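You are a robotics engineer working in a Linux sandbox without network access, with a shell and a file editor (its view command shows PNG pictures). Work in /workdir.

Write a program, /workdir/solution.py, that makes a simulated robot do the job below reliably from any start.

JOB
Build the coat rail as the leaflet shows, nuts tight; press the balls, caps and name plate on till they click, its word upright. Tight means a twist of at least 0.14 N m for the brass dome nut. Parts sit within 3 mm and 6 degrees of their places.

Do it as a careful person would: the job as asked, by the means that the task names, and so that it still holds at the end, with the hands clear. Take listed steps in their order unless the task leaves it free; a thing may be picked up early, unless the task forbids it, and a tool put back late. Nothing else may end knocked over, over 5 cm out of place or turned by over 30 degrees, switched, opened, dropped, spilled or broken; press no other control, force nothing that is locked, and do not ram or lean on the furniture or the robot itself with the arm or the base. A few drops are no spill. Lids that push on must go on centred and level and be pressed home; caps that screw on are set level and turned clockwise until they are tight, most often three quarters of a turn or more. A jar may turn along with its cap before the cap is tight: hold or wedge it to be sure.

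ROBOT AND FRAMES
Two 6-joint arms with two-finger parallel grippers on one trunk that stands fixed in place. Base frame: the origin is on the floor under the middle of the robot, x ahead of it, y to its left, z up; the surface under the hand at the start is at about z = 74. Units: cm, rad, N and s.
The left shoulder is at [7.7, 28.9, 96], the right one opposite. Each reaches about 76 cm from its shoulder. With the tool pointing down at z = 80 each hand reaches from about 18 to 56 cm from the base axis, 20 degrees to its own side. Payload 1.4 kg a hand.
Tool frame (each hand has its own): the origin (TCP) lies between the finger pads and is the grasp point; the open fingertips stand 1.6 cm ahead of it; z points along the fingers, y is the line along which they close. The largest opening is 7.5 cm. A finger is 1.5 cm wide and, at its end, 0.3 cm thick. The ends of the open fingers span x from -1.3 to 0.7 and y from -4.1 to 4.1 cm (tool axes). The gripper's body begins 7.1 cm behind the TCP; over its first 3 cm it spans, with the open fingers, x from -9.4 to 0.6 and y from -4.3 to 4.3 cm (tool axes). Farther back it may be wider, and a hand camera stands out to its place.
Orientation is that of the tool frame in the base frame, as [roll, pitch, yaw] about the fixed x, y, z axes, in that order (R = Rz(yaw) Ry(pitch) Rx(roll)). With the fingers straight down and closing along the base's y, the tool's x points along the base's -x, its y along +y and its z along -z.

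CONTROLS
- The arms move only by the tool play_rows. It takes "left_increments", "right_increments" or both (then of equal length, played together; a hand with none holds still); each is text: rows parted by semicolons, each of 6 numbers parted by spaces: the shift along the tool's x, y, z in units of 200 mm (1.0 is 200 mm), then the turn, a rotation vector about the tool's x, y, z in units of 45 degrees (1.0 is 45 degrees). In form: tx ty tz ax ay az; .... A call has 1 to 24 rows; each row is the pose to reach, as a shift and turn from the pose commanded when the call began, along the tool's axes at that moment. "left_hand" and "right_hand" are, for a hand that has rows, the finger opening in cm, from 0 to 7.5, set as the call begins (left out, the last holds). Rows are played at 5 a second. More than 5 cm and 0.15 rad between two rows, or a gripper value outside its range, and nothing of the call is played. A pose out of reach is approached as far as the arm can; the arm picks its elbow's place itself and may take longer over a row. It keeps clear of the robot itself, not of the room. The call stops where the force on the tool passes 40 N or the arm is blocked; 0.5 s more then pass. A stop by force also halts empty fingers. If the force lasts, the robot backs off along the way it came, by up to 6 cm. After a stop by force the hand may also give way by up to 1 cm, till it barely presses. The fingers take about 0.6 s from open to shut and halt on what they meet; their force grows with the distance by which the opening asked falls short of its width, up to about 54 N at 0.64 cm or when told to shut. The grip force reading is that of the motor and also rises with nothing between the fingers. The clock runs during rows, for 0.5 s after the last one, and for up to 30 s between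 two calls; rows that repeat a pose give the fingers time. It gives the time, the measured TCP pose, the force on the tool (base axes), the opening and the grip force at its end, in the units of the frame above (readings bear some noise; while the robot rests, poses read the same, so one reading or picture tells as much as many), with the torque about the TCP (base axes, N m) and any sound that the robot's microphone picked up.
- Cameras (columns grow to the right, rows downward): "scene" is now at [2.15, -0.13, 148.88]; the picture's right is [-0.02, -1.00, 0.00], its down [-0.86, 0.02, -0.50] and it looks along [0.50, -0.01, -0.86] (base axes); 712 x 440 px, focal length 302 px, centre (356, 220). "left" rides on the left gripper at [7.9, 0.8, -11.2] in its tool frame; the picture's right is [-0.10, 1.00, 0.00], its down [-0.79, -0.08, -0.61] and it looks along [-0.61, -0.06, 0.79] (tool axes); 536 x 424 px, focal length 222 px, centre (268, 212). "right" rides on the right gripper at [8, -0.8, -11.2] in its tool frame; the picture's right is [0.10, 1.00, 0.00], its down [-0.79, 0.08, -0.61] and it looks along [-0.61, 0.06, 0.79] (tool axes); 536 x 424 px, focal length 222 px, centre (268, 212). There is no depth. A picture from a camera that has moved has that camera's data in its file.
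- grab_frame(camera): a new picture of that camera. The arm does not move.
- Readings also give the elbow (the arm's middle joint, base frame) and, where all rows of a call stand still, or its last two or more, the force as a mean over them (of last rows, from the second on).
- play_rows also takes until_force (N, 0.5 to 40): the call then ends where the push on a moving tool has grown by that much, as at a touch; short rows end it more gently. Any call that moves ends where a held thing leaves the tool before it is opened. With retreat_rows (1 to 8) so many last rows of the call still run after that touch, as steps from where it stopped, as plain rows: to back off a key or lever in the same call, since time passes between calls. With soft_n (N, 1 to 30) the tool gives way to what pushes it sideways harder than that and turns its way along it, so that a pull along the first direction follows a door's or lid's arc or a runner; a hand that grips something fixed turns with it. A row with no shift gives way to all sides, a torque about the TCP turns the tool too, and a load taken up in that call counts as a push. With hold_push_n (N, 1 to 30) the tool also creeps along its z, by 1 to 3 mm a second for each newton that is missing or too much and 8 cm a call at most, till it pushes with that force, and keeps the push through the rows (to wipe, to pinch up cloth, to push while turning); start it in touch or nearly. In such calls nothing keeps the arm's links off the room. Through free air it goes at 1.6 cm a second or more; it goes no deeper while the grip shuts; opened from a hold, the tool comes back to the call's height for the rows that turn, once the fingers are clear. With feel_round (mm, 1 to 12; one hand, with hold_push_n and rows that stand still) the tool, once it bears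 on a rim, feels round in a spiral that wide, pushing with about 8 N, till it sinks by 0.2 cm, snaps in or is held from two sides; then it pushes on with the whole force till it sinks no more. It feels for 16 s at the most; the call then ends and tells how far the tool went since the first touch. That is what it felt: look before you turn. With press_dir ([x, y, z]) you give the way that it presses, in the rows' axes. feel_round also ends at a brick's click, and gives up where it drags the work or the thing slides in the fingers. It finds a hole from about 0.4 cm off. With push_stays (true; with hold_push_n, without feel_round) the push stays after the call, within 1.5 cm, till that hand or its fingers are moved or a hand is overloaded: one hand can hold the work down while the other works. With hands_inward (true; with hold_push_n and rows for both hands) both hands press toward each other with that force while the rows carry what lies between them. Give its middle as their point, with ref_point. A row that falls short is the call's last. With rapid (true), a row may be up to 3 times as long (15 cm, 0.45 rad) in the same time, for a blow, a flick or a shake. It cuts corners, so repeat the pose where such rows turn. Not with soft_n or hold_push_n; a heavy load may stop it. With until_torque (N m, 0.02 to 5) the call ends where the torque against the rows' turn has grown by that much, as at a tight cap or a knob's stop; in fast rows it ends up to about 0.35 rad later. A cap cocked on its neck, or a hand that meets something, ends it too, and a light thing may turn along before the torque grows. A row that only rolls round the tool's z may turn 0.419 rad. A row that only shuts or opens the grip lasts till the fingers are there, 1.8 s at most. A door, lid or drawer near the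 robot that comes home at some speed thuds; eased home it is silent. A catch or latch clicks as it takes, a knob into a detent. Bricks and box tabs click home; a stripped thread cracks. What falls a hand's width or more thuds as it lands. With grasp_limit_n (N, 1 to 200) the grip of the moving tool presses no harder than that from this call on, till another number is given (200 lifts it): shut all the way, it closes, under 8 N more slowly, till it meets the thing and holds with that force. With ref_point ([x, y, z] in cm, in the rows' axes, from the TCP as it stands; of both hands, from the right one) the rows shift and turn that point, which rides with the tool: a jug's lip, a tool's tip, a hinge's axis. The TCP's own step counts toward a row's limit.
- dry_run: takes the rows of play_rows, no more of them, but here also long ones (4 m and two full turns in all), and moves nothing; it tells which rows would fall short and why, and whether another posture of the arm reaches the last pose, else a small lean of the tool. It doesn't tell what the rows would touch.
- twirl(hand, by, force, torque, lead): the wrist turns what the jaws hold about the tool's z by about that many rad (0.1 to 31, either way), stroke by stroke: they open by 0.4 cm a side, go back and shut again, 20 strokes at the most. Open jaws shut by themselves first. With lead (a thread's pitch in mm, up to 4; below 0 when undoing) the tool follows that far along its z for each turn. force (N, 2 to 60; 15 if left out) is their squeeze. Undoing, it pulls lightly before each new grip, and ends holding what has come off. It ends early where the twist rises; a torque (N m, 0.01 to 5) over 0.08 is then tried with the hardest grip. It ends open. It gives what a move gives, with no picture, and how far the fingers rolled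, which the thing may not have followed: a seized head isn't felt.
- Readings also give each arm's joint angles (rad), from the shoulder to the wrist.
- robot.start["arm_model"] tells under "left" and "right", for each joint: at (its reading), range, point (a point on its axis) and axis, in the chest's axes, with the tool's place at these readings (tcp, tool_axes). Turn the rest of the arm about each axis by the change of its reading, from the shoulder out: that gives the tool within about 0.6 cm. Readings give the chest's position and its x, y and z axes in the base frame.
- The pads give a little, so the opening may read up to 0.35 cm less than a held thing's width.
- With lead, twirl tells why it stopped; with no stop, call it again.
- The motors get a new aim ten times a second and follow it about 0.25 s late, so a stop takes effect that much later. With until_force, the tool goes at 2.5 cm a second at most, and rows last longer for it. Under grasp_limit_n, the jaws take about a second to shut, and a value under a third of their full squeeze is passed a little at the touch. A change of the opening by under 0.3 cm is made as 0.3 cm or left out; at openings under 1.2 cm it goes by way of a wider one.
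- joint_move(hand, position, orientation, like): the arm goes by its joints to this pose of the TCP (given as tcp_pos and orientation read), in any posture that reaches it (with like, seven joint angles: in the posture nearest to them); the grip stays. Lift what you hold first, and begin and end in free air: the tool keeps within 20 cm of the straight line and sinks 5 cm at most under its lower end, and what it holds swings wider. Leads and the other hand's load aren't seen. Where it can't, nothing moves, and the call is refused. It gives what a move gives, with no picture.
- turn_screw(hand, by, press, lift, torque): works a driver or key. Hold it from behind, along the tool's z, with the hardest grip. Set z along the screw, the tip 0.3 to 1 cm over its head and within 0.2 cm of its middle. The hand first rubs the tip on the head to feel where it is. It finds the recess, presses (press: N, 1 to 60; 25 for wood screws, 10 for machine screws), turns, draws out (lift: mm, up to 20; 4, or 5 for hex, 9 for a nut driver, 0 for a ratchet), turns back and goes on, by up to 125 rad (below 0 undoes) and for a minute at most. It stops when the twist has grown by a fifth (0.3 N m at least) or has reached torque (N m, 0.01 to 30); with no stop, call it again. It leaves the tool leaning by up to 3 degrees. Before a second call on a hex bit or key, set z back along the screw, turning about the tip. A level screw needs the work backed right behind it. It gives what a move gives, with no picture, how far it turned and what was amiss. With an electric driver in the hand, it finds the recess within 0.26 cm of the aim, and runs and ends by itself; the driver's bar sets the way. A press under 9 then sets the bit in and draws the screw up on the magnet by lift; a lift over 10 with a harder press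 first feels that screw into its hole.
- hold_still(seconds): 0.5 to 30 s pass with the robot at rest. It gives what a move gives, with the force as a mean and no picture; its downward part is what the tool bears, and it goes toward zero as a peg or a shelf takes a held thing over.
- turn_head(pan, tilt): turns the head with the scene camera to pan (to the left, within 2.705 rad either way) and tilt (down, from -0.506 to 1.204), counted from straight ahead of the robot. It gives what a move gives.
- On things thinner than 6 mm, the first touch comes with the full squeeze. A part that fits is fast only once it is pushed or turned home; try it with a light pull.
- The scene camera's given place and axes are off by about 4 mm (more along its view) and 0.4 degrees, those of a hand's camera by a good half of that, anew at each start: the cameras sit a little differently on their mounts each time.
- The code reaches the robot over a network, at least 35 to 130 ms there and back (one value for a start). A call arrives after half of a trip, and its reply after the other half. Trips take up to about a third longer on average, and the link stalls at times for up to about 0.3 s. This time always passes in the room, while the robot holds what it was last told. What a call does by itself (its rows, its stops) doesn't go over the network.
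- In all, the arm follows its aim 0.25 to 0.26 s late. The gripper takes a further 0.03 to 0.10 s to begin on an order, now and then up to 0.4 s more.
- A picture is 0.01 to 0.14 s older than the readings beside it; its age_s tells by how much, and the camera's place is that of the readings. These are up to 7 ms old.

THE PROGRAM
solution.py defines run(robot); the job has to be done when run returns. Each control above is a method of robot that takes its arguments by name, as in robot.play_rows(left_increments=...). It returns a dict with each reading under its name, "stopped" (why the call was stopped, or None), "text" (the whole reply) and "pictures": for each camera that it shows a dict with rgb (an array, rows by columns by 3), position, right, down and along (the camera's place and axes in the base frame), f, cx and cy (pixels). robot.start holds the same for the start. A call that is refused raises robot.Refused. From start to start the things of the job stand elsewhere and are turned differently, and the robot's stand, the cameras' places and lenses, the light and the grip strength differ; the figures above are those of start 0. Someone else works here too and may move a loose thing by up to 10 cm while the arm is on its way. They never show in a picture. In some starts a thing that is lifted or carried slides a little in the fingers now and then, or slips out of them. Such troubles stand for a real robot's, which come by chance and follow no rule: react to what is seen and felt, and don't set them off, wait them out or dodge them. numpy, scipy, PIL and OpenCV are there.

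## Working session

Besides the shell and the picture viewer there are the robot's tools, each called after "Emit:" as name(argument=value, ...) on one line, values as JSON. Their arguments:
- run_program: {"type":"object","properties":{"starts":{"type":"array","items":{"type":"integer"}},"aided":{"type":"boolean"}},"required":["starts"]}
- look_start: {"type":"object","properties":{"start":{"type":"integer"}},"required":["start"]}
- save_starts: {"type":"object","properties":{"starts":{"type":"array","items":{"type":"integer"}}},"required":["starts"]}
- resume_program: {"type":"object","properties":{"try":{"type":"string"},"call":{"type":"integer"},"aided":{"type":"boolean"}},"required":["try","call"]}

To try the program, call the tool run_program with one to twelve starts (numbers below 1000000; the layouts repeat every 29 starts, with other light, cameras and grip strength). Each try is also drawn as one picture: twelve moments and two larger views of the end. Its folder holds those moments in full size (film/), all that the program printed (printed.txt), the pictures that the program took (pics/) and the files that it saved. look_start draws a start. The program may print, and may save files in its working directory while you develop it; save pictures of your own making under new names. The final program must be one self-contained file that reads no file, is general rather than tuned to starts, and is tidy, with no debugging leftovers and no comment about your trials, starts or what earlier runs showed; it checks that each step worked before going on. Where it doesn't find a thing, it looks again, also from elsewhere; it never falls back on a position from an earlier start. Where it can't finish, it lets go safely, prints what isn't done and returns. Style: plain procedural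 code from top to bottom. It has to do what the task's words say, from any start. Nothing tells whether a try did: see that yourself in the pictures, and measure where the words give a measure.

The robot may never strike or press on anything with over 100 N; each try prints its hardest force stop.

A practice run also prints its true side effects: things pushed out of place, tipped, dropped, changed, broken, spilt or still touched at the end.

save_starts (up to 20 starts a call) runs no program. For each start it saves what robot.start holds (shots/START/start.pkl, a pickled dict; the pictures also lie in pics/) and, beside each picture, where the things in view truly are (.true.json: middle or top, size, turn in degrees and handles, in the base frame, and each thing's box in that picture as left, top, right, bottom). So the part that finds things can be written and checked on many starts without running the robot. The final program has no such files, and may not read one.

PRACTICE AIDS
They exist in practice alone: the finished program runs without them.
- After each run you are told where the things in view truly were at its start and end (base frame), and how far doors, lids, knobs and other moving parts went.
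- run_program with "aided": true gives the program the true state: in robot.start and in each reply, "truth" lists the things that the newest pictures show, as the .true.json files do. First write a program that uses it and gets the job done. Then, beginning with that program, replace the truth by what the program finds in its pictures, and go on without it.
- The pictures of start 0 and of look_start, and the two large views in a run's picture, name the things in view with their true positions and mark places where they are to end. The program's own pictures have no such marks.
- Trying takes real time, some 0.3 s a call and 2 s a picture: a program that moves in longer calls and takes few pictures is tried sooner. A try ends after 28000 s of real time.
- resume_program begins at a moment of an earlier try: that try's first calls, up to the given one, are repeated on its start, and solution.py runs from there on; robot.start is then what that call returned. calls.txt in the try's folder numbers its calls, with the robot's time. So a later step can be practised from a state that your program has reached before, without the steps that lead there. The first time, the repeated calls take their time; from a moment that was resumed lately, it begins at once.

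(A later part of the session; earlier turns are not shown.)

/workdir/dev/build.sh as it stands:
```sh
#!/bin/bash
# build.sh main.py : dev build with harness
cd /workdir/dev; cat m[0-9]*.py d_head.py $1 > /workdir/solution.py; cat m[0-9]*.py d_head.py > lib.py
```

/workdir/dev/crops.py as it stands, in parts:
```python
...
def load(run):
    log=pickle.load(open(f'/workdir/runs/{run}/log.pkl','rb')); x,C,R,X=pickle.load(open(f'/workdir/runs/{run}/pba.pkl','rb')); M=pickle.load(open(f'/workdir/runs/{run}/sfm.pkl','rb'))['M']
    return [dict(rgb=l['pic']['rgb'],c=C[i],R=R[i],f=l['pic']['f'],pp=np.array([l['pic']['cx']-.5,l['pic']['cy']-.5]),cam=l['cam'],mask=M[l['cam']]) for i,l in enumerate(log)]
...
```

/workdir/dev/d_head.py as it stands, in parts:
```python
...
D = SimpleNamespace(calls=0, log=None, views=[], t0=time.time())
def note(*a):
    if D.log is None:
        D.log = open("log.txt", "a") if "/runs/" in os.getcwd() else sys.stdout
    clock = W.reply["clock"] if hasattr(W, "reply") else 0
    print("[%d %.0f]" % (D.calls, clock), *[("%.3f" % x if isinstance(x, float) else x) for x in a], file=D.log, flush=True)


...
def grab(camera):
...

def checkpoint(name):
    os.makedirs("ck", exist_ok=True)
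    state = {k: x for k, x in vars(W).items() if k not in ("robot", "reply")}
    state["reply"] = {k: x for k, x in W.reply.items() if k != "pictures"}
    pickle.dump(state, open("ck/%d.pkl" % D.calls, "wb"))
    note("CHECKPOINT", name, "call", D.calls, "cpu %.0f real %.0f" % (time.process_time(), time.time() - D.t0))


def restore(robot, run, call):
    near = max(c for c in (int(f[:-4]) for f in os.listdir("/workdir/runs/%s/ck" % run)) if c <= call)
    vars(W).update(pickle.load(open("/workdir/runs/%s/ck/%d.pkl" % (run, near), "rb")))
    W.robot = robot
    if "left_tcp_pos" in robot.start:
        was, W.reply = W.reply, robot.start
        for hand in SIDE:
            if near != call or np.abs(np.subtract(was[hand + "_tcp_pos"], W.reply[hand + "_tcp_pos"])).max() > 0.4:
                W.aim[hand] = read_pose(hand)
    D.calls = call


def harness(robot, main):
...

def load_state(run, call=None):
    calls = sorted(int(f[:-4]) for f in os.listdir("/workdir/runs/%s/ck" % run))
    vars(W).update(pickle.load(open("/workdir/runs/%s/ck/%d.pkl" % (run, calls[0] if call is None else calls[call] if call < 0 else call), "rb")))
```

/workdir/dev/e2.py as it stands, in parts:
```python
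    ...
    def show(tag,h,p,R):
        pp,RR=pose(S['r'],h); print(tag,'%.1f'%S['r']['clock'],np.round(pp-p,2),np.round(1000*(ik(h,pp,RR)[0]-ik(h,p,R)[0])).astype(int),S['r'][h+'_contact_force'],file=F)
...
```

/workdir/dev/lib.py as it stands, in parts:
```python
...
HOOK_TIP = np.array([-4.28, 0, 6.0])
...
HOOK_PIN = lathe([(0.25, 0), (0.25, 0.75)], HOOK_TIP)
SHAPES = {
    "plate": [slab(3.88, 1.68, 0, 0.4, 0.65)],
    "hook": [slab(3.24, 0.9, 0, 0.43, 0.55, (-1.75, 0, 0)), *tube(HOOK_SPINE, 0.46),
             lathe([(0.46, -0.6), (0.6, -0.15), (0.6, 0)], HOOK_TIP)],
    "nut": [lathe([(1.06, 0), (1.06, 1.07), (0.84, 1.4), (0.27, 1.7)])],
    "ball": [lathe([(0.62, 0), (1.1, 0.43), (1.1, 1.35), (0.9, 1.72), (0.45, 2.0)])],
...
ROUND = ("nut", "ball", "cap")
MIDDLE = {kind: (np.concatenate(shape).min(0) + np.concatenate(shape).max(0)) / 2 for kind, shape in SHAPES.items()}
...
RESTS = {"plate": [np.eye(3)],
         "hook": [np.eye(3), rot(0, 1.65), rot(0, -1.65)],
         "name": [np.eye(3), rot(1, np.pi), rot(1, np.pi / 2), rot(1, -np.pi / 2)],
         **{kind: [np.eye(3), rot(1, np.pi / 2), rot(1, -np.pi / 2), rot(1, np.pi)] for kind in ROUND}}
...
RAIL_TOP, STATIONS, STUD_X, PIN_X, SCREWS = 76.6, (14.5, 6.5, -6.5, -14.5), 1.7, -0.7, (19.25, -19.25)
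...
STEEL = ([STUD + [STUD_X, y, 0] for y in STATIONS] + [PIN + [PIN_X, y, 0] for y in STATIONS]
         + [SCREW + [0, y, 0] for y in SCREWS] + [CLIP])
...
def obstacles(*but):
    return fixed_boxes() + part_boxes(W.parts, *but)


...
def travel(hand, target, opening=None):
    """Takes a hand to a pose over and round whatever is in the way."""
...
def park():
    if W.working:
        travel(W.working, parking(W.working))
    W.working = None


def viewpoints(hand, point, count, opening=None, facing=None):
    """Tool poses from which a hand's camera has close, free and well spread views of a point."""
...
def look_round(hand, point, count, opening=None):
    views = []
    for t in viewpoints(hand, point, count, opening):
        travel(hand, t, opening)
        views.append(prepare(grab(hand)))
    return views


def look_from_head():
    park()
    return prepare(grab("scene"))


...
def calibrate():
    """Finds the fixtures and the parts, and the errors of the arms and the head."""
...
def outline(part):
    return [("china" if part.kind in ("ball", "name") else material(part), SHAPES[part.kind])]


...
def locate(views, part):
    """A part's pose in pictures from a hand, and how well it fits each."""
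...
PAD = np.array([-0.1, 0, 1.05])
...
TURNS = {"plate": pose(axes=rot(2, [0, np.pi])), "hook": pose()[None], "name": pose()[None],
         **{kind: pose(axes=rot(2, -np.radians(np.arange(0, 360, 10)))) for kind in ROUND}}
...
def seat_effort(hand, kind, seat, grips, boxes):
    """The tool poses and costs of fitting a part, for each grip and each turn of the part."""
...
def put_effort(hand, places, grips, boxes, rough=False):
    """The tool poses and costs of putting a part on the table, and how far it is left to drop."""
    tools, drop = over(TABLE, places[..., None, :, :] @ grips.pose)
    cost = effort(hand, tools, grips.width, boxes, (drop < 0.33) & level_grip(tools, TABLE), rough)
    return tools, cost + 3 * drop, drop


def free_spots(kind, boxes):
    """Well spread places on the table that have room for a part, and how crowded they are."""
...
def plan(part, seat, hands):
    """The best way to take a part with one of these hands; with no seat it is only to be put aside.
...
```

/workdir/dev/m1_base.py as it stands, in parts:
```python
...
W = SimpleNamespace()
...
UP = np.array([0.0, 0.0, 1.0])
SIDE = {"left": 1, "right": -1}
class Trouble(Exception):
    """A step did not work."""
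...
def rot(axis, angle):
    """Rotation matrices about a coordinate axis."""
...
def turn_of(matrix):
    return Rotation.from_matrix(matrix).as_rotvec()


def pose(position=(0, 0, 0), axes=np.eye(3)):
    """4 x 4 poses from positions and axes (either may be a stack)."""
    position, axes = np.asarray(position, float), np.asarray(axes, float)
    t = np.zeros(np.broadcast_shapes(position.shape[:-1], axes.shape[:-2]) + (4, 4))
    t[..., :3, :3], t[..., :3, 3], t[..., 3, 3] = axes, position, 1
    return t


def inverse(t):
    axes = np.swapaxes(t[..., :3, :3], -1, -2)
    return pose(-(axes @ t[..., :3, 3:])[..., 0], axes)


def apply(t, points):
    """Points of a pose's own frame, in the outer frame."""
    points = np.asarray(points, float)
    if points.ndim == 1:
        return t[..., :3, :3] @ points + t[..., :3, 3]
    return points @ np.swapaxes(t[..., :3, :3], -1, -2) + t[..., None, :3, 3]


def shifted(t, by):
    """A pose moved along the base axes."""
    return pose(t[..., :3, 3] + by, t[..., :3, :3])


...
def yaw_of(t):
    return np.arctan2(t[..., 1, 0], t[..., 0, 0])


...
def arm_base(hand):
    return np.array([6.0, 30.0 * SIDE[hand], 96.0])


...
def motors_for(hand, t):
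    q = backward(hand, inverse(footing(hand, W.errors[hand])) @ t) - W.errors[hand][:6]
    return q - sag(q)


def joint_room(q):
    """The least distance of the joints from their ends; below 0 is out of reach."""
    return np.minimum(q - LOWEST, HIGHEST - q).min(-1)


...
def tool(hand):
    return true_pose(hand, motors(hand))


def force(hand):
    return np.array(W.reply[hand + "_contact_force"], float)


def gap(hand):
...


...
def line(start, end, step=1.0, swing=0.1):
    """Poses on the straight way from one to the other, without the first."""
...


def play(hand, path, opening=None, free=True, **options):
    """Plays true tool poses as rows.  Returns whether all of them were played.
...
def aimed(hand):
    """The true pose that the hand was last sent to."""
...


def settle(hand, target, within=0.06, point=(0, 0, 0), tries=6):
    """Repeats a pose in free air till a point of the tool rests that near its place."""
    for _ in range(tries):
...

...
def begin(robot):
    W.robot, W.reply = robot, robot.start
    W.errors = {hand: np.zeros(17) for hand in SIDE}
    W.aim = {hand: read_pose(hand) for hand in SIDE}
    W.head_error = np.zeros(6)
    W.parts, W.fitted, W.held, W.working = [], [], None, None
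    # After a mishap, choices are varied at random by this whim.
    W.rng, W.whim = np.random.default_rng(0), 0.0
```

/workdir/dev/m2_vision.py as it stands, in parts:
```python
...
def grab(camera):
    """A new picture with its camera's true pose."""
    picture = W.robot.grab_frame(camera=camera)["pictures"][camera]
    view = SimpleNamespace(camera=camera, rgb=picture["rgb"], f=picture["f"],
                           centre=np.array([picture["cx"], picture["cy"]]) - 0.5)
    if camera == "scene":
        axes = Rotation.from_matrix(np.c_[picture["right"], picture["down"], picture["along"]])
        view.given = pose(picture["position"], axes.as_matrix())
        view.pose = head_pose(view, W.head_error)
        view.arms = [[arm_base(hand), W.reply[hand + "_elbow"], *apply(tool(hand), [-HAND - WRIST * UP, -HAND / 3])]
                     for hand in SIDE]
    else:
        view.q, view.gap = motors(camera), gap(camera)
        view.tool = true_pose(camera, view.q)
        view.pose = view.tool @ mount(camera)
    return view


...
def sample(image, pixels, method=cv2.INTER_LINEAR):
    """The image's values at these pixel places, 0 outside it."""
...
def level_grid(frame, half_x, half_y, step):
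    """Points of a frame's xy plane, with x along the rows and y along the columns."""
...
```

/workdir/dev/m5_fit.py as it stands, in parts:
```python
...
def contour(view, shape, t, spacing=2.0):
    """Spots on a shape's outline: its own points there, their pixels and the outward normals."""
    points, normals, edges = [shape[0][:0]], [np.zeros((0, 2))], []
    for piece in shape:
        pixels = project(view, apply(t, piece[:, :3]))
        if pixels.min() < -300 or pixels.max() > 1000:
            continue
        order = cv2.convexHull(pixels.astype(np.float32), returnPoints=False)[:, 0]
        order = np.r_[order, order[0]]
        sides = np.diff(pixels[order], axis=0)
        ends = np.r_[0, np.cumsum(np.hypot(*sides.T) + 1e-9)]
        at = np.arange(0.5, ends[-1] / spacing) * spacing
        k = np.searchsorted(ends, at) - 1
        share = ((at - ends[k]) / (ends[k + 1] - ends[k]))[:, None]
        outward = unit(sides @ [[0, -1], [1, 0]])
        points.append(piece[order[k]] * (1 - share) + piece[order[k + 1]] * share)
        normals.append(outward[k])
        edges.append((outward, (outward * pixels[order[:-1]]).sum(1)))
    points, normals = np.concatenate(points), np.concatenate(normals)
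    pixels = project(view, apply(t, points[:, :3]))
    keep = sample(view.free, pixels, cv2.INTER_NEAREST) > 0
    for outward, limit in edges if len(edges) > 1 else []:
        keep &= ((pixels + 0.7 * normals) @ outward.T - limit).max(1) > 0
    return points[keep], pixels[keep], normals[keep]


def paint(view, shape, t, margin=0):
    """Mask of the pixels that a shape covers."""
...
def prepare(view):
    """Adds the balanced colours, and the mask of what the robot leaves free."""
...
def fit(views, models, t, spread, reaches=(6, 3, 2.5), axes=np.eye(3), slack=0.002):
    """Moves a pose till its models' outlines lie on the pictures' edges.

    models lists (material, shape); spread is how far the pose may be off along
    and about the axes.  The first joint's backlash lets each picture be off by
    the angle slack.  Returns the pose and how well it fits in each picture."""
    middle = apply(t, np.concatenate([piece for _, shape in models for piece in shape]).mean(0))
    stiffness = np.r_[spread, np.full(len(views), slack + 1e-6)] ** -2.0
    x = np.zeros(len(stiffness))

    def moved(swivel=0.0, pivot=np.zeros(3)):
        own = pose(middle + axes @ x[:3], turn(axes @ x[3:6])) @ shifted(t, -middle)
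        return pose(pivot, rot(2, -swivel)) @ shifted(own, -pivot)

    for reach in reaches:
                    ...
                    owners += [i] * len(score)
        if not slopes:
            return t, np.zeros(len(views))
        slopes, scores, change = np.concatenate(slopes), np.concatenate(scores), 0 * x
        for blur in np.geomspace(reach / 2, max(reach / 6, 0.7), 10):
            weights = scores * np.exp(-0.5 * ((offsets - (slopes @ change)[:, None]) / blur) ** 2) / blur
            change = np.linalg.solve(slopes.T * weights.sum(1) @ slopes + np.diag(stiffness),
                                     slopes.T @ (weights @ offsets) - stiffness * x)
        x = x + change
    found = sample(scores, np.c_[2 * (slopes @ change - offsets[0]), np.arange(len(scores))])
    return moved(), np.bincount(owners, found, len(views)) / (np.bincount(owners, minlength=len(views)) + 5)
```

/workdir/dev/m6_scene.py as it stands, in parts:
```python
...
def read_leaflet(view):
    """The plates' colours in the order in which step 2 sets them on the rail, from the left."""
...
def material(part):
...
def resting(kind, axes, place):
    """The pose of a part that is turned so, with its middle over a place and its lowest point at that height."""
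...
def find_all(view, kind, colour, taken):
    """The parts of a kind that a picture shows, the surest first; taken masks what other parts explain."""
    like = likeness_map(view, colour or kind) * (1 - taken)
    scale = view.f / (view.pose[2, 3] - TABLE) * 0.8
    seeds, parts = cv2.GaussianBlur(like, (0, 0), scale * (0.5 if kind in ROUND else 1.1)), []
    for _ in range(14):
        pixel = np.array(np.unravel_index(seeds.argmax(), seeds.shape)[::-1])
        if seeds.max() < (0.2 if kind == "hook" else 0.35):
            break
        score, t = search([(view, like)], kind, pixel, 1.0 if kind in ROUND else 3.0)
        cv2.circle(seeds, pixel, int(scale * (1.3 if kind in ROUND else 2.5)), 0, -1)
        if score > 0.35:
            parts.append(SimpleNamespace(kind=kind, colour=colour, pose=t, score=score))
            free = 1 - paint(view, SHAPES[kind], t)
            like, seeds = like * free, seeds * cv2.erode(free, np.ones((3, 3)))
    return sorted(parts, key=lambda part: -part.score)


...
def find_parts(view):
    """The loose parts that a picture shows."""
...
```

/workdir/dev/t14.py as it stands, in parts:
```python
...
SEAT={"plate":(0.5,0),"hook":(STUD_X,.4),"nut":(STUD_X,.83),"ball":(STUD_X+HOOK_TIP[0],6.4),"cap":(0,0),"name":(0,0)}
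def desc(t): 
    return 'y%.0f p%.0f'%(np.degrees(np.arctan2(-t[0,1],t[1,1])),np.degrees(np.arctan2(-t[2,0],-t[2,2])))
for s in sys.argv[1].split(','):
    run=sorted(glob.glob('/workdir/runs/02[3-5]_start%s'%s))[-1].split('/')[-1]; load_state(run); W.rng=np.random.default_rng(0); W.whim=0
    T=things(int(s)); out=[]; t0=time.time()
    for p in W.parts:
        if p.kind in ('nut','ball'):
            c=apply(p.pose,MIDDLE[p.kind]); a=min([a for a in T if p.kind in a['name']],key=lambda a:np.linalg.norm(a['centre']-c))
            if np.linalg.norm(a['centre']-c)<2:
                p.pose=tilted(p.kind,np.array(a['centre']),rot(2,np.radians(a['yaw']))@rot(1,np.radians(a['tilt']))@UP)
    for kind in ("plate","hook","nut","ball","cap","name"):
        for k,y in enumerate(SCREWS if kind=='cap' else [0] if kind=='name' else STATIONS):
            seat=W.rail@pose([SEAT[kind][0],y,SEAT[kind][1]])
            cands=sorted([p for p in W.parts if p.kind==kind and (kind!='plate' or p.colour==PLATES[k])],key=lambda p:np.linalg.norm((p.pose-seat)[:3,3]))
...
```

```bash
cd /workdir/dev; cat > m91_handle.py <<'E'


# ------------------------------------------------- taking and putting down

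def middle_of(part):
    return apply(part.pose, MIDDLE[part.kind])


def without(parts, part):
    return [one for one in parts if one is not part]


def nearest_hand(point):
    return min(SIDE, key=lambda hand: np.linalg.norm(point - arm_base(hand)))


def sweep(kind, colour):
    """Looks for a part with the hands' cameras, from the table's front edge on."""
    for spot in level_grid(W.table @ pose([-13, -4, 0]), 20, 63, 18).reshape(-1, 3):
        hand = nearest_hand(spot)
        try:
            travel(hand, viewpoints(hand, spot + 5 * UP, 1, 4.0)[0], 4.0)
        except Trouble:
            continue
        view = prepare(grab(hand))
        found = [part for part in find_all(view, kind, colour, 0)
                 if part.score > 0.5 and np.linalg.norm(middle_of(part) - spot) < 22]
        if found:
            return found[:1]
    return []


def look_for(kind, colour):
    """The loose parts of a kind, looked for from the head and then from nearer by."""
    W.parts = find_parts(look_from_head())
    found = [part for part in W.parts if (part.kind, part.colour) == (kind, colour)]
    if not found:
        found = sweep(kind, colour)
        W.parts += found
    if not found:
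        W.mirages = []
        raise Trouble("no loose %s is to be seen" % kind)
    return found


def examine(part, hand):
    """Measures a part and its near neighbours with a hand's camera."""
    D.tag = "examine"
    views = look_round(hand, middle_of(part), 3, 4.0)
    t, quality = locate(views, part)
    note("examine", hand, material(part), middle_of(part), "->", apply(t, MIDDLE[part.kind]), "tilt %.0f yaw %.0f" % (np.degrees(np.arccos(min(t[2, 2], 1))), np.degrees(yaw_of(t))), quality); truth(t, part.kind)
    if np.median(quality) < (0.5 if part.kind == "name" else 0.15):
        W.mirages.append(part)
        raise Trouble("a %s is not where it was seen" % part.kind)
    part.pose = t
    for neighbour in without(W.parts, part):
        if neighbour.kind in ROUND and np.linalg.norm(middle_of(neighbour) - middle_of(part)) < 7:
            t, quality = locate(views, neighbour)
            if np.median(quality) > 0.2:
                neighbour.pose = t


def as_seen(view, models, t):
    """A known pose as one more picture shows it: the first joint's backlash shifts it sideways."""
    across = rot(2, view.q[0])
    t, quality = fit([view], models, t, [0.04, 0.15, 0.04, 1e-4, 1e-4, 0.003], (5, 3, 2.5), across, 0)
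    return t, quality[0]


def holds():
    """Whether the part that was taken is still between the fingers."""
    return W.held is not None and gap(W.held.hand) > W.held.gap - 0.3


def look_at_held():
    """Takes a picture and measures how the held part sits in the fingers."""
    part = W.held
    view = prepare(grab(part.hand))
    across = rot(2, yaw_of(view.tool @ pose(axes=rot(2, np.pi / 2))) + np.pi / 2)
    spread = [0.06, 0.04, 0.2, 0.01, 0.015 if part.kind in ROUND else 0.04, 1e-4 if part.kind in ROUND else 0.015]
    t, quality = fit([view], outline(part), view.tool @ part.taken, spread, (7, 4, 2.5), across, 0)
    note("   held", across.T @ (t - view.tool @ part.taken)[:3, 3], across.T @ turn_of(t[:3, :3] @ (view.tool @ part.taken)[:3, :3].T), quality, gap(part.hand))
    if not holds() or quality[0] < 0.12:
        raise Trouble("the %s has slipped" % part.kind)
    part.in_hand = inverse(view.tool) @ t
    view.free &= 1 - paint(view, SHAPES[part.kind], t, 3)
    return view


def lift(hand, by, opening=None):
    """Moves a hand straight up, as far as it reaches."""
    path = line(aimed(hand), shifted(aimed(hand), by * UP), 0.9)
    path = path[np.cumprod(joint_room(motors_for(hand, path)) > 0) > 0]
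    return len(path) > 0 and play(hand, path, opening, free=False)


def let_go(hand, opening):
    play(hand, [aimed(hand)], opening, free=False)
    W.held = None
    lift(hand, 3)


def pick(part, way):
    hand, grip, width = way.hand, way.grip.pose[0], way.grip.width[0]
    travel(hand, shifted(way.pose @ grip, 2.3 * UP), way.opening)
    D.tag = "over"
    t, quality = as_seen(prepare(grab(hand)), outline(part), way.pose)
    note("   over", (t - way.pose)[:3, 3], quality)
    if quality < 0.12:
        raise Trouble("a %s has moved" % part.kind)
    target = t @ grip
    before = force(hand)
    if not play(hand, line(aimed(hand), shifted(target, 0.3 * UP), 0.7)) or force(hand)[2] > before[2] + 9:
        raise Trouble("the fingers met something")
    play(hand, [target])
    settle(hand, target, 0.1, PAD, 3)
    note("   down", apply(tool(hand), PAD) - apply(target, PAD), force(hand) - before)
    play(hand, [aimed(hand)] * 2, 0, free=False)
    part.hand, part.gap, part.opening = hand, gap(hand), way.opening
    # The fingers draw the part to the middle between them.
    grip = inverse(t) @ tool(hand)
    part.taken = part.in_hand = inverse(grip @ pose([0, (inverse(grip) @ way.grip.pose[0])[1, 3], 0]))
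    note("   shut", gap(hand), width)
    if not -0.6 < gap(hand) - width < 0.3:
        let_go(hand, way.opening)
        raise Trouble("the fingers missed a %s" % part.kind)
    W.held, W.parts = part, without(W.parts, part)
    part.grip = way.grip
    lift(hand, 3.5)
    D.tag = "lifted"
    look_at_held()


def put_down(places, onward):
    """Puts the held part on the table in the best of these poses."""
    part, hand = W.held, W.held.hand
    part.grip.pose = inverse(part.in_hand)
    tools, cost, drop = put_effort(hand, places, part.grip, obstacles())
    best = np.argmin(cost[:, 0] + onward)
    if not np.isfinite(cost[best, 0] + onward[best]):
        raise Trouble("there is no room to put a %s down" % part.kind)
    target = tools[best, 0]
    note("   put", places[best, :3, 3], "tilt %.0f" % np.degrees(np.arccos(min(places[best, 2, 2], 1))), cost[best, 0], onward[best], drop[best, 0])
    travel(hand, shifted(target, 2 * UP))
    before = force(hand)
    play(hand, line(aimed(hand), shifted(target, 0.4 * UP), 0.7))
    play(hand, [shifted(target, -0.1 * UP)], free=False)
    note("   landed", (tool(hand) - target)[:3, 3], force(hand) - before)
    if not holds():
        raise Trouble("the %s has slipped" % part.kind)
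    let_go(hand, part.grip.width[0] + 1.4)
    part.pose = places[best]
    W.parts.append(part)


def fetch(part, seat):
    """Takes a part, by way of the table if need be, till it is held fit for its seat."""
    hand = nearest_hand(seat[:3, 3])
    if np.linalg.norm((middle_of(part) - arm_base(hand))[:2]) > 62:
        hand = nearest_hand(middle_of(part))
    for _ in range(7):
        examine(part, hand)
        way = plan(part, seat, SIDE)
        if way is not None and way.hand != hand:
            hand = way.hand
            examine(part, hand)
            way = plan(part, seat, [hand])
        if way is None:
            raise Trouble("a %s cannot be gripped" % part.kind)
        note("plan", way.hand, "direct" if way.places is None else "staged", way.cost, way.opening, desc(way.pose @ way.grip.pose[0]), way.grip.width)
        pick(part, way)
        if way.places is None:
            return
        put_down(way.places, way.onward)
        way = plan(part, seat, SIDE)
        hand = way.hand if way else hand
    raise Trouble("a %s cannot be turned upright" % part.kind)
E
cat > m92_seat.py <<'E'


# ---------------------------------------------------------------- the seats

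# Where on its station each kind of part sits (x, z), and how far it goes down over its stud, pin or clip.
SEATS = {"plate": (0.5, 0, 1.52), "hook": (STUD_X, 0.4, 1.12), "nut": (STUD_X, 0.83, 0.69),
         "ball": (0, 0, 0.75), "cap": (0, 0, 0.34), "name": (0, 0, 0.24)}


def fitted(kind, index):
    return next((part for part in W.fitted if (part.kind, part.index) == (kind, index)), None)


def on_rail(kind, index):
    """A seat's pose in the rail's frame."""
    if kind == "ball":
        return fitted("hook", index).on_rail @ pose(HOOK_TIP)
    return pose([SEATS[kind][0], {"cap": SCREWS, "name": [0]}.get(kind, STATIONS)[index], SEATS[kind][1]])


def landmarks(y, span):
    """The bare steel and the nuts and caps near a place along the rail."""
    steel = []
    for piece in STEEL:
        at, level = piece.mean(0), 0
        for part in W.fitted:
            if part.kind != "ball" and abs(part.on_rail[1, 3] - at[1]) < 1:
                level = max(level, {"plate": 0.4, "hook": 0.83}.get(part.kind, 9))
        if abs(at[1] - y) < span and piece[:, 2].max() > level + 0.2:
            steel.append(np.c_[piece[:, :2], np.maximum(piece[:, 2], level), piece[:, 2] > level])
    parts = [(part.kind, [apply(on_rail(part.kind, part.index), SHAPES[part.kind][0])]) for part in W.fitted
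             if part.kind in ("nut", "cap") and abs(part.on_rail[1, 3] - y) < span]
    return parts + ([("steel", steel)] if steel else [])


def look_at_rail(hand, local, count, opening=None):
    """Pictures of a place on the rail, freed of the first joint's backlash; the rail is measured anew."""
    views = []
    for t in viewpoints(hand, apply(W.rail @ local, 0.7 * UP), count, opening):
        travel(hand, t, opening)
        views.append(look_at_held() if W.held else prepare(grab(hand)))
    t, _ = fit(views, landmarks(0, 30), W.rail, [0.4, 0.4, 0.2, 0.002, 0.002, 0.015], (12, 7, 4, 2.5))
    t, quality = fit(views, landmarks(local[1, 3], 13), t, [0.15, 0.15, 0.1, 0.001, 0.001, 0.005], (3, 2.5))
    note("   rail", (inverse(W.rail) @ t)[:3, 3], yaw_of(t) - yaw_of(W.rail), quality, np.array([v.swivel for v in views]) * 1e3)
    if np.median(quality) < 0.12:
        raise Trouble("the rail cannot be made out")
    for view in views:
        view.pose = pose(arm_base(hand), rot(2, view.swivel)) @ shifted(view.pose, -arm_base(hand))
    W.rail = t
    for part in W.fitted:
        part.pose = t @ part.on_rail
    return views


def hover(index):
    """Brings the held part just over its seat by sight.  Returns the seat as the hand sees it."""
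    part, hand, kind = W.held, W.held.hand, W.held.kind
    local = on_rail(kind, index)
    D.tag = "side"
    views = look_at_rail(hand, local, 3)
    models, frame = landmarks(local[1, 3], 13), W.rail
    if kind == "ball":
        models = [("hook", SHAPES["hook"][1:])]
        frame = fit(views, models, fitted("hook", index).pose, [0.1, 0.1, 0.1, 0.01, 0.01, 0.03], (4, 2.5), slack=0.0005)[0]
        tip = [("hook", [np.c_[SHAPES["hook"][-1], SHAPES["hook"][-1][:, 2] > 5.5]]), ("hook", [np.c_[HOOK_PIN, HOOK_PIN[:, 2] > 6.1]])]
        tip, quality = fit(views, tip, frame, [0.06, 0.06, 0.06, 1e-4, 1e-4, 1e-4], (3, 2.5), slack=0.0005)
        note("   tip", apply(inverse(W.rail), apply(frame, HOOK_TIP)), (tip - frame)[:3, 3], quality)
        local = inverse(frame) @ pose(apply(tip, HOOK_TIP))
    part.grip.pose = inverse(part.in_hand)
    cost = seat_effort(hand, kind, frame @ local, part.grip, obstacles())[1][0]
    if not np.isfinite(cost.min()):
        raise Trouble("the %s is not held fit for its seat" % kind)
    local = local @ TURNS[kind][cost.argmin()]
    rise = (SEATS[kind][2] + 0.4) * UP
    travel(hand, shifted(frame @ local, rise + UP) @ inverse(part.in_hand))
    play(hand, [shifted(frame @ local, rise) @ inverse(part.in_hand)])
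    points = [[-1.2, 0, 0], [1.2, 0, 0]] if kind == "plate" else [[-2.4, 0, 0], [0, 0, 0]] if kind == "hook" else [[0, 0, 0]]
    D.tag = "hover"
    for tries in range(12):
        seen, quality = as_seen(look_at_held(), models, frame)
        miss = apply(tool(hand) @ part.in_hand, points) - apply(seen @ local, points) - rise
        note("   hover", miss.ravel(), (seen - frame)[:3, 3], quality, desc(tool(hand)))
        if np.linalg.norm(miss * [1, 1, 0.2], axis=1).max() < 0.05 + 0.008 * tries:
            break
        play(hand, [shifted(seen @ local, rise) @ inverse(part.in_hand)])
    return seen @ local


def height_over(seat):
    return (tool(W.held.hand) @ W.held.in_hand)[2, 3] - seat[2, 3]


def lower(seat, least, push):
    """Lowers the held part step by step till it meets this force or is told that far over its seat."""
    hand = W.held.hand
    start, free = aimed(hand), force(hand)[2]
    for down in np.arange(0.2, height_over(seat) - least + 0.1, 0.2):
        play(hand, [shifted(start, -down * UP)], free=False)
        note("   lower", down, (tool(hand) @ W.held.in_hand - seat)[:3, 3], force(hand), force(hand)[2] - free)
        if force(hand)[2] > free + push:
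            break
    return height_over(seat)


def slide_on(seat):
    part = W.held
    height = lower(seat, -0.2, 6)
    D.tag = "down"; look_at_held()
    let_go(part.hand, part.grip.width[0] + 1.2)


def check(part, index):
    """Looks whether a part sits in its place, and counts it as fitted."""
    local = on_rail(part.kind, index)
    D.tag = "check"
    views = look_at_rail(part.hand, local, 3, 4.0)
    spin = 1e-4 if part.kind in ROUND else 0.05
    t, quality = fit(views, outline(part), W.rail @ local, [0.3, 0.3, 0.3, 0.03, 0.03, spin], (7, 4, 2.5), slack=0.0005)
    off = inverse(W.rail @ local) @ t
    note("check", part.kind, index, off[:3, 3], turn_of(off[:3, :3]), quality); truth(t, part.kind)
    if np.median(quality) < 0.12 or np.abs(off[:3, 3]).max() > 0.3 or np.abs(turn_of(off[:3, :3])).max() > 0.09:
        raise Trouble("the %s does not sit in its place" % part.kind)
    part.index, part.pose, part.on_rail = index, t, local @ off
    W.fitted.append(part)
E
cat > m93_run.py <<'E'


# ------------------------------------------------------------------ the job

def recover():
    """Frees the hand after a mishap; what it still holds goes on the table."""
    hand = W.working
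    if hand is None:
        return
    if not holds():
        W.held = None
    lift(hand, 3)
    if W.held:
        part = W.held
        spots, crowding = free_spots(part.kind, obstacles())
        rests = rot(2, np.radians(np.arange(0, 360, 15)))[:, None] @ np.array(RESTS[part.kind])
        places = resting(part.kind, rests, spots[:, None, None])
        put_down(places.reshape(-1, 4, 4), (crowding[:, None, None] - places[..., 2, 2]).ravel())


def fit_part(kind, colour, index):
    seat = W.rail @ on_rail(kind, index)
    found = look_for(kind, colour)
    part = min(found, key=lambda one: np.linalg.norm(middle_of(one) - seat[:3, 3]) + 60 * W.whim * W.rng.random())
    fetch(part, seat)
    seat = hover(index)
    checkpoint("hover %s %d" % (kind, index))
    slide_on(seat)
    check(part, index)
E
python - <<'E'
s=open('m5_fit.py').read()
s=s.replace('''    """Spots on a shape's outline: its own points there, their pixels and the outward normals."""
    points, normals, edges = [shape[0][:0]], [np.zeros((0, 2))], []
''','''    """Spots on a shape's outline: its own points there, their pixels and the outward normals.

    Corners with a fourth number 0 mark an edge that does not show."""
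    points, normals, edges = [shape[0][:0]], [np.zeros((0, 2))], []
''')
s=s.replace('''    keep = sample(view.free, pixels, cv2.INTER_NEAREST) > 0
    for outward''','''    keep = sample(view.free, pixels, cv2.INTER_NEAREST) > 0
    if points.shape[1] == 4:
        points, keep = points[:, :3], keep & (points[:, 3] > 0.15)
    for outward''')
s=s.replace("np.concatenate([piece for _, shape in models for piece in shape]).mean(0)","np.concatenate([piece[:, :3] for _, shape in models for piece in shape]).mean(0)")
s=s.replace('''    the angle slack.  Returns the pose and how well it fits in each picture."""''','''    the angle slack; the angle found is noted as its swivel.  Returns the pose and
    how well it fits in each picture."""''')
s=s.replace('''        x = x + change
    found''','''        x = x + change
    for view, swivel in zip(views, x[6:]):
        view.swivel = swivel
    found''')
open('m5_fit.py','w').write(s)
s=open('m2_vision.py').read()
s=s.replace('''f=picture["f"],
''','''f=picture["f"], swivel=0.0,
''')
open('m2_vision.py','w').write(s)
s=open('m6_scene.py').read()
s=s.replace('''        if score > 0.35:
            parts.append(SimpleNamespace(kind=kind, colour=colour, pose=t, score=score))
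''','''        if score > 0.35:
            if not any(one.kind == kind and np.linalg.norm((one.pose - t)[:2, 3]) < 1.5 for one in W.mirages):
                parts.append(SimpleNamespace(kind=kind, colour=colour, pose=t, score=score))
''')
open('m6_scene.py','w').write(s)
s=open('m1_base.py').read()
s=s.replace('''    W.parts, W.fitted, W.held, W.working = [], [], None, None
''','''    W.parts, W.fitted, W.held, W.working = [], [], None, None
    # What was taken for a part from afar, but was none.
    W.mirages = []
''')
open('m1_base.py','w').write(s)
s=open('d_head.py').read()
s=s.replace('''def checkpoint(name):''','''def desc(t):
    return 'yaw %.0f pitch %.0f' % (np.degrees(np.arctan2(-t[0, 1], t[1, 1])), np.degrees(np.arctan2(-t[2, 0], -t[2, 2])))


def truth(t, kind):
    c = apply(t, MIDDLE[kind])
    T = [a for a in getattr(D, "truth", None) or [] if dict(plate="back", name="name").get(kind, kind) in a["name"]]
    if T:
        a = min(T, key=lambda a: np.linalg.norm(a["centre"] - c))
        note("      truth", a["centre"], "err", (c - a["centre"]).round(2), "yaw", a["yaw"], "tilt", a["tilt"])


def checkpoint(name):''')
s=s.replace('''    vars(W).update(pickle.load(open("/workdir/runs/%s/ck/%d.pkl" % (run, near), "rb")))
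''','''    W.rng, W.whim, W.mirages = np.random.default_rng(0), 0.0, []
    vars(W).update(pickle.load(open("/workdir/runs/%s/ck/%d.pkl" % (run, near), "rb")))
''')
s=s.replace('''def load_state(run, call=None):
''','''def load_state(run, call=None):
    W.rng, W.whim, W.mirages = np.random.default_rng(0), 0.0, []
''')
open('d_head.py','w').write(s)
E
cat > y4.py <<'E'

def main(robot):
    begin(robot)
    calibrate()
    colours = read_leaflet(look_from_head())
    note(colours)
    for kind in ("plate", "hook"):
        for index in range(4):
            for attempt in range(3):
                W.whim = 0.4 * attempt
                try:
                    fit_part(kind, colours[index] if kind == "plate" else None, index)
                    break
                except Trouble as e:
                    note("TROUBLE", e)
                    recover()
            checkpoint("done %s %d" % (kind, index))
    park()
    checkpoint("hooks")

def run(robot):
    harness(robot, main)
E
./build.sh y4.py; python -c "import lib"
```

```text
(no output)
```

Emit:
run_program(starts=[1,3], aided=true)

```text
start 1: the program ran to its end; ended at 833 s after 556 calls; force stops 0; side effects: none; picture: runs/024_start1/film.png
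truly, at the start (base frame, cm): red back plate middle [36.9, 14.2, 75.7], turned -93.0 degrees; swan neck hook middle [34.2, 42.4, 77.3], turned 47.0 degrees; yellow back plate middle [37.6, 28.2, 75.7], turned -93.0 degrees; swan neck hook middle [38.9, 63.1, 77.3], turned 2.0 degrees; green back plate middle [36.5, 7.2, 75.7], turned -93.0 degrees; swan neck hook middle [37.3, 51.4, 77.3], turned -136.0 degrees; blue back plate middle [37.2, 21.2, 75.7], turned -93.0 degrees; swan neck hook middle [56.9, 51.5, 77.3], turned -177.0 degrees; brass dome nut middle [45.8, 12.0, 74.9], turned 116.0 degrees; white ball middle [51.5, -29.0, 75.0], turned 72.0 degrees; brass dome nut middle [30.5, -8.6, 74.9], turned -130.0 degrees; white ball middle [56.9, -5.1, 75.0], turned -17.0 degrees; brass dome nut middle [39.8, -4.6, 74.9], turned 73.0 degrees; white ball middle [41.2, -26.9, 75.0], turned 115.0 degrees; brass dome nut middle [43.0, 7.2, 74.9], turned -142.0 degrees; white ball middle [69.7, -10.9, 75.0], turned -158.0 degrees
truly, at the end (base frame, cm): red back plate middle [54.6, 34.5, 76.8], turned -91.0 degrees; swan neck hook middle [52.7, 22.3, 77.5], turned 90.0 degrees; yellow back plate middle [54.7, 26.4, 76.8], turned -90.0 degrees; swan neck hook middle [38.9, 63.1, 77.3], turned 2.0 degrees; green back plate middle [54.7, 13.4, 76.8], turned -90.0 degrees; swan neck hook middle [47.8, 24.3, 76.0], turned 35.0 degrees; blue back plate middle [54.7, 5.4, 76.8], turned -90.0 degrees; swan neck hook middle [53.2, 30.1, 77.8], turned 87.0 degrees; brass dome nut middle [45.8, 12.0, 74.9], turned 116.0 degrees; white ball middle [51.5, -29.0, 75.0], turned 72.0 degrees; brass dome nut middle [30.5, -8.6, 74.9], turned -130.0 degrees; white ball middle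 [56.9, -5.1, 75.0], turned -17.0 degrees; brass dome nut middle [39.8, -4.6, 74.9], turned 73.0 degrees; white ball middle [41.2, -26.9, 75.0], turned 115.0 degrees; brass dome nut middle [43.0, 7.2, 74.9], turned -142.0 degrees; white ball middle [69.7, -10.9, 75.0], turned -158.0 degrees

start 3: the program ran to its end; ended at 886 s after 584 calls; force stops 0; side effects: none; picture: runs/024_start3/film.png
truly, at the start (base frame, cm): red back plate middle [34.4, 26.1, 75.7], turned -92.0 degrees; swan neck hook middle [35.0, 58.3, 77.3], turned -82.0 degrees; yellow back plate middle [34.9, 40.1, 75.7], turned -92.0 degrees; green back plate middle [34.2, 19.1, 75.7], turned -92.0 degrees; swan neck hook middle [31.9, 49.9, 77.3], turned -58.0 degrees; blue back plate middle [34.6, 33.1, 75.7], turned -92.0 degrees; swan neck hook middle [58.8, 57.7, 77.3], turned 3.0 degrees; brass dome nut middle [36.3, -23.3, 74.9], turned 174.0 degrees; white ball middle [26.6, -5.3, 75.0], turned -32.0 degrees; brass dome nut middle [44.9, -2.3, 75.7], turned 127.0 degrees; white ball middle [51.3, -21.5, 75.0], turned 38.0 degrees; brass dome nut middle [30.6, 5.4, 74.9], turned -149.0 degrees; white ball middle [59.1, 24.7, 75.0], turned 120.0 degrees; brass dome nut middle [31.1, 0.1, 74.9], turned -44.0 degrees; white ball middle [59.1, 10.1, 75.0], turned -117.0 degrees; copper cover cap middle [46.6, -14.4, 76.3], turned -91.0 degrees
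truly, at the end (base frame, cm): red back plate middle [49.6, 39.5, 76.8], turned -90.0 degrees; swan neck hook middle [46.9, 43.7, 77.5], turned 93.0 degrees; yellow back plate middle [49.6, 31.5, 76.8], turned -90.0 degrees; swan neck hook middle [38.6, 28.0, 75.7], turned -178.0 degrees; green back plate middle [49.6, 18.5, 76.8], turned -90.0 degrees; swan neck hook middle [31.9, 49.9, 77.3], turned -58.0 degrees; blue back plate middle [49.6, 10.5, 76.8], turned -90.0 degrees; swan neck hook middle [42.5, 36.3, 76.4], turned 22.0 degrees; brass dome nut middle [36.3, -23.3, 74.9], turned 174.0 degrees; white ball middle [26.6, -5.3, 75.0], turned -32.0 degrees; brass dome nut middle [44.9, -2.3, 75.7], turned 127.0 degrees; white ball middle [51.3, -21.5, 75.0], turned 38.0 degrees; brass dome nut middle [30.6, 5.4, 74.9], turned -149.0 degrees; white ball middle [59.1, 24.7, 75.0], turned 120.0 degrees; brass dome nut middle [31.1, 0.1, 74.9], turned -44.0 degrees; white ball middle [59.1, 10.1, 75.0], turned -117.0 degrees
```

```bash
cd /workdir; sed -n '3,42p' runs/024_start1/log.txt | cut -c1-170; grep -n "check \|TROUBLE\|>>" runs/024_start1/log.txt | cut -c1-150 | head -24
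```

```text
[76 124] examine left red [36.713 14.    75.7  ] -> [36.783 14.075 75.719] tilt 0 yaw -3 [0.365 0.716 0.629]
[76 124]       truth [36.9, 14.2, 75.7] err [-0.12 -0.13  0.02] yaw -93.000 tilt 0
[76 124] plan left direct 0.032 4.860 yaw -3 pitch 10 [3.36]
[78 128]    over [-0.003 -0.106 -0.021] 0.724
[80 130]    down [ 0.04   0.062 -0.054] [-1.   0.1  0.5]
[81 131]    shut 3.300 3.360
[83 132]    held [ 0.025 -0.009 -0.105] [-0.002 -0.005  0.005] [0.672] 3.300
[85 136]    held [-0.073  0.003 -0.064] [-0.004 -0.023  0.001] [0.635] 3.300
[87 139]    held [ 0.061  0.016 -0.135] [ 0.001  0.013 -0.003] [0.67] 3.300
[89 144]    held [-0.042 -0.    -0.076] [ 0.004 -0.022 -0.001] [0.695] 3.300
[89 144]    rail [ 0.233  0.291 -0.036] 0.001 [0.303 0.37  0.371] [-2.597 -0.533  2.596]
[92 147]    held [ 0.045 -0.008 -0.004] [ 0.004 -0.026  0.002] [0.661] 3.300
[92 147]    hover [ 0.033 -0.006  0.224  0.033 -0.008  0.212] [-0.022 -0.075 -0.04 ] 0.411 yaw 0 pitch 11
[94 148]    held [ 0.058 -0.008  0.002] [ 0.004 -0.024  0.002] [0.643] 3.300
[94 148]    hover [ 0.038 -0.028  0.026  0.038 -0.029  0.014] [-0.037 -0.112 -0.054] 0.407 yaw 0 pitch 11
[94 148] CHECKPOINT hover plate 0 call 94 cpu 20 real 136
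[95 149]    lower 0.200 [-0.004  0.068  1.631] [-3.9 -0.9  0.1] 0.700
[96 150]    lower 0.400 [-0.046  0.009  1.492] [ 2.6 -0.2 -0.4] 0.200
[97 151]    lower 0.600 [-0.003  0.07   1.29 ] [-0.4 -0.3 -1.1] -0.500
[98 152]    lower 0.800 [-0.026  0.08   1.171] [ 0.3  0.6 -0.8] -0.200
[99 152]    lower 1.000 [0.032 0.089 0.891] [-3.5 -0.4  1. ] 1.600
[100 153]    lower 1.200 [-0.029  0.05   0.822] [-0.1  1.2  0.1] 0.700
[101 154]    lower 1.400 [-0.008  0.088  0.632] [ 1.8 -0.5 -0.7] -0.100
[102 155]    lower 1.600 [-0.041  0.078  0.434] [-0.1  0.2  0.1] 0.700
[103 156]    lower 1.800 [-0.021  0.058  0.233] [0.7 0.3 3.6] 4.200
[104 156]    lower 2.000 [-0.013  0.058  0.154] [0.9 0.  5.5] 6.100
[105 156]    held [ 0.049 -0.001  0.026] [ 0.003 -0.028  0.   ] [0.688] 3.300
[113 170]    rail [-0.038  0.016 -0.049] 0.001 [0.418 0.486 0.318] [-1.611 -1.09   2.361]
[113 170] check plate 0 [ 0.029 -0.044 -0.136] [-0.004  0.005 -0.   ] [0.713 0.654 0.57 ]
[113 170]       truth [54.6, 34.4, 76.8] err [ 0.   -0.13 -0.21] yaw -90.000 tilt 0
[113 170] CHECKPOINT done plate 0 call 113 cpu 20 real 158
[121 189] examine left yellow [37.494 28.053 75.7  ] -> [37.518 28.098 75.664] tilt 1 yaw -3 [0.298 0.443 0.658]
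[121 189]       truth [37.6, 28.2, 75.7] err [-0.08 -0.1  -0.04] yaw -93.000 tilt 0
[121 189] plan left direct 0.312 4.860 yaw -3 pitch 10 [3.36]
[123 192]    over [-0.05  -0.069  0.029] 0.628
[126 195]    down [-0.082  0.013 -0.054] [ 1.3  1.2 -0.2]
[127 197]    shut 3.300 3.360
[129 198]    held [ 0.038 -0.01   0.01 ] [-0.001 -0.019 -0.001] [0.634] 3.300
[131 201]    held [-0.088 -0.021 -0.044] [-0.002 -0.021  0.003] [0.629] 3.300
[133 204]    held [-0.062  0.011 -0.06 ] [-0.004 -0.007  0.   ] [0.624] 3.300
31:[113 170] check plate 0 [ 0.029 -0.044 -0.136] [-0.004  0.005 -0.   ] [0.713 0.654 0.57 ]
63:[160 236] check plate 1 [ 0.077 -0.01  -0.037] [-0.041  0.     0.005] [0.574 0.494 0.439]
109:[220 308] check plate 2 [ 0.066  0.007 -0.1  ] [-0.001 -0.001 -0.004] [0.758 0.681 0.48 ]
145:[270 375] check plate 3 [ 0.108 -0.08  -0.131] [-0.015  0.    -0.005] [0.759 0.687 0.464]
183:[334 464] check hook 0 [-0.046  0.078 -0.101] [ 0.009 -0.009 -0.011] [0.527 0.558 0.084]
216:[383 534] check hook 1 [ 0.039 -0.084 -0.041] [-0.121  0.054  0.054] [0.233 0.164 0.053]
218:[383 534] TROUBLE the hook does not sit in its place
259:[452 632] check hook 1 [ 0.12  -0.267  0.116] [ 0.042 -0.019 -0.024] [0.044 0.082 0.162]
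261:[452 632] TROUBLE the hook does not sit in its place
286:[494 692] check hook 1 [ 0.283 -0.206  0.117] [ 0.006 -0.052 -0.055] [0.051 0.07  0.159]
288:[494 692] TROUBLE the hook does not sit in its place
292:[504 714] TROUBLE a hook cannot be gripped
295:[514 736] TROUBLE a hook cannot be gripped
298:[524 758] TROUBLE a hook cannot be gripped
302:[534 781] TROUBLE a hook cannot be gripped
305:[544 804] TROUBLE a hook cannot be gripped
308:[554 826] TROUBLE a hook is not where it was seen
```

```bash
cd /workdir; sed -n '148,184p;186,200p;208,217p' runs/024_start1/log.txt | cut -c1-150; grep -n "check \|TROUBLE\|>>" runs/024_start3/log.txt | cut -c1-130 | head -12
```

```text
[279 395] examine left hook [56.811 51.061 77.   ] -> [57.012 51.282 76.632] tilt 0 yaw -87 [0.586 0.562 0.483]
[279 395]       truth [56.9, 51.5, 77.3] err [ 0.11 -0.22 -0.67] yaw -177.000 tilt 0
[279 395] plan left staged 3.369 3.300 yaw 93 pitch 30 [1.8]
[281 397]    over [-0.019  0.198  0.024] 0.496
[283 399]    down [-0.026 -0.063  0.107] [-0.8 -0.5  1.9]
[284 400]    shut 1.700 1.800
[286 402]    held [-0.136  0.    -0.014] [-0.    -0.001 -0.003] [0.63] 1.700
[286 402]    put [48.7   56.252 74.   ] tilt 0 0.246 2.603 0.000
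[290 410]    landed [-0.069 -0.008 -0.206] [ 1.5  1.2 -0.1]
[298 421] examine left hook [50. 54. 77.] -> [49.954 53.93  76.768] tilt 0 yaw 120 [0.532 0.576 0.465]
[298 421]       truth [49.9, 54.1, 77.3] err [ 0.05 -0.17 -0.53] yaw 30.000 tilt 0
[298 421] plan left direct 0.015 3.300 yaw 120 pitch 10 [1.8]
[300 424]    over [-0.129  0.204 -0.042] 0.344
[303 427]    down [0.041 0.032 0.128] [4.2 2.  3.1]
[304 428]    shut 1.700 1.800
[306 430]    held [-0.058  0.016  0.044] [-0.004  0.008  0.002] [0.531] 1.700
[308 432]    held [-0.106  0.021 -0.022] [-0.003  0.007  0.003] [0.477] 1.700
[310 436]    held [-0.063  0.015  0.042] [-0.004  0.003  0.005] [0.525] 1.700
[312 439]    held [-0.093  0.024  0.013] [-0.006  0.002  0.002] [0.484] 1.700
[312 439]    rail [-0.007 -0.078 -0.019] -0.001 [0.505 0.443 0.535] [ 1.484  0.238 -2.087]
[315 443]    held [-0.098  0.03   0.03 ] [-0.001  0.01   0.   ] [0.48] 1.700
[315 443]    hover [ 0.008 -0.024  0.155  0.008 -0.029  0.186] [-0.024 -0.029 -0.02 ] 0.412 yaw -0 pitch 10
[315 443] CHECKPOINT hover hook 0 call 315 cpu 37 real 442
[316 444]    lower 0.200 [ 0.134 -0.02   1.381] [-1.4  0.1 -0.7] 0.900
[317 444]    lower 0.400 [ 0.156 -0.02   1.235] [0.6 0.  0. ] 1.600
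[318 445]    lower 0.600 [ 0.124 -0.021  1.036] [ 0.2  0.1 -1. ] 0.600
[319 446]    lower 0.800 [ 0.13  -0.06   0.853] [ 0.4  0.1 -1. ] 0.600
[320 447]    lower 1.000 [ 0.07  -0.051  0.579] [ 2.3  0.7 -0.8] 0.800
[321 448]    lower 1.200 [ 0.06  -0.02   0.489] [ 0.  -0.7 -1. ] 0.600
[322 448]    lower 1.400 [ 0.058 -0.01   0.23 ] [-0.2 -0.5  0.8] 2.400
[323 449]    lower 1.600 [0.052 0.031 0.079] [ 0.  -0.4  0.2] 1.800
[324 450]    lower 1.800 [ 0.04  -0.038 -0.15 ] [ 0.  -1.1 -0.4] 1.200
[325 451]    lower 2.000 [ 0.058  0.02  -0.215] [-2.2 -1.1  0.4] 2.000
[326 451]    held [-0.101  0.028  0.001] [-0.     0.005  0.003] [0.487] 1.700
[334 464]    rail [ 0.021  0.015 -0.055] 0.001 [0.391 0.438 0.297] [ 0.911 -2.011  0.388]
[334 464] check hook 0 [-0.046  0.078 -0.101] [ 0.009 -0.009 -0.011] [0.527 0.558 0.084]
[334 464]       truth [53.2, 30.2, 77.8] err [-0.04  4.14  2.01] yaw 87.000 tilt 93
[343 485] examine left hook [34.053 42.344 77.   ] -> [34.121 42.314 76.932] tilt 1 yaw 137 [0.501 0.486 0.553]
[343 485]       truth [34.2, 42.4, 77.3] err [-0.08 -0.09 -0.37] yaw 47.000 tilt 0
[343 485] plan left direct 1.231 3.300 yaw 137 pitch 11 [1.8]
[346 492]    over [ 0.068  0.064 -0.044] 0.377
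[348 494]    down [0.05  0.018 0.055] [0.8 0.4 3.7]
[349 496]    shut 1.700 1.800
[351 497]    held [-0.057  0.004 -0.044] [ 0.001  0.001 -0.002] [0.53] 1.700
[353 501]    held [-0.101  0.02   0.013] [ 0.003  0.005 -0.003] [0.456] 1.700
[355 504]    held [-0.056  0.024 -0.163] [ 0.004 -0.001  0.001] [0.405] 1.700
[357 508]    held [-0.086  0.014 -0.025] [ 0.001  0.    -0.001] [0.508] 1.700
[357 508]    rail [-0.074  0.22   0.034] 0.001 [0.439 0.291 0.46 ] [ 3.907 -8.96   5.155]
[360 511]    held [-0.101  0.037 -0.072] [ 0.003  0.003 -0.006] [0.435] 1.700
[360 511]    hover [0.061 0.133 0.15  0.061 0.12  0.164] [ 0.009 -0.142  0.062] 0.547 yaw 0 pitch 9
[362 512]    held [-0.088  0.026 -0.076] [ 0.003  0.    -0.003] [0.439] 1.700
[362 512]    hover [0.057 0.148 0.015 0.057 0.162 0.005] [-0.086 -0.279 -0.037] 0.570 yaw 1 pitch 9
[369 517]    lower 0.600 [0.083 0.016 0.999] [ 0.4  0.1 -0.7] 0.100
[370 518]    lower 0.800 [0.137 0.068 0.825] [ 0.4  0.  -0.4] 0.400
[371 518]    lower 1.000 [0.125 0.049 0.596] [-3.2  0.3  0.9] 1.700
[372 519]    lower 1.200 [0.125 0.068 0.576] [-2.5  0.   2.9] 3.700
[373 520]    lower 1.400 [0.133 0.004 0.515] [-3.  -0.1  5. ] 5.800
[374 521]    lower 1.600 [0.137 0.049 0.511] [ 2.4 -0.6  7.8] 8.600
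[375 521]    held [-0.097  0.01  -0.077] [ 0.003 -0.     0.   ] [0.479] 1.700
[383 534]    rail [-0.009 -0.171 -0.02 ] -0.004 [0.525 0.377 0.367] [-0.715 -1.704  2.637]
[383 534] check hook 1 [ 0.039 -0.084 -0.041] [-0.121  0.054  0.054] [0.233 0.164 0.053]
[383 534]       truth [53.4, 23.6, 80.5] err [-0.03  2.87 -0.46] yaw -40.000 tilt 17
31:[115 169] check plate 0 [ 0.045 -0.017 -0.167] [-0.005  0.002 -0.008] [0.689 0.512 0.62 ]
62:[160 230] check plate 1 [ 0.011  0.013 -0.042] [-0.053 -0.007 -0.002] [0.508 0.496 0.428]
98:[210 295] check plate 2 [0.158 0.187 0.094] [ 0.008 -0.009 -0.009] [0.717 0.46  0.427]
112:[231 332] TROUBLE the rail cannot be made out
143:[287 408] check plate 3 [ 0.381  0.077 -0.193] [-0.014 -0.006  0.003] [0.701 0.494 0.387]
145:[287 408] TROUBLE the plate does not sit in its place
148:[297 431] TROUBLE a plate cannot be gripped
185:[359 515] check hook 0 [-0.046 -0.111  0.394] [ 0.023 -0.048 -0.092] [0.182 0.042 0.055]
187:[359 515] TROUBLE the hook does not sit in its place
190:[368 537] TROUBLE a hook cannot be gripped
241:[447 634] check hook 0 [ 0.081  0.556 -0.139] [ 0.092 -0.004  0.04 ] [0.184 0.045 0.075]
243:[447 634] TROUBLE the hook does not sit in its place
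```

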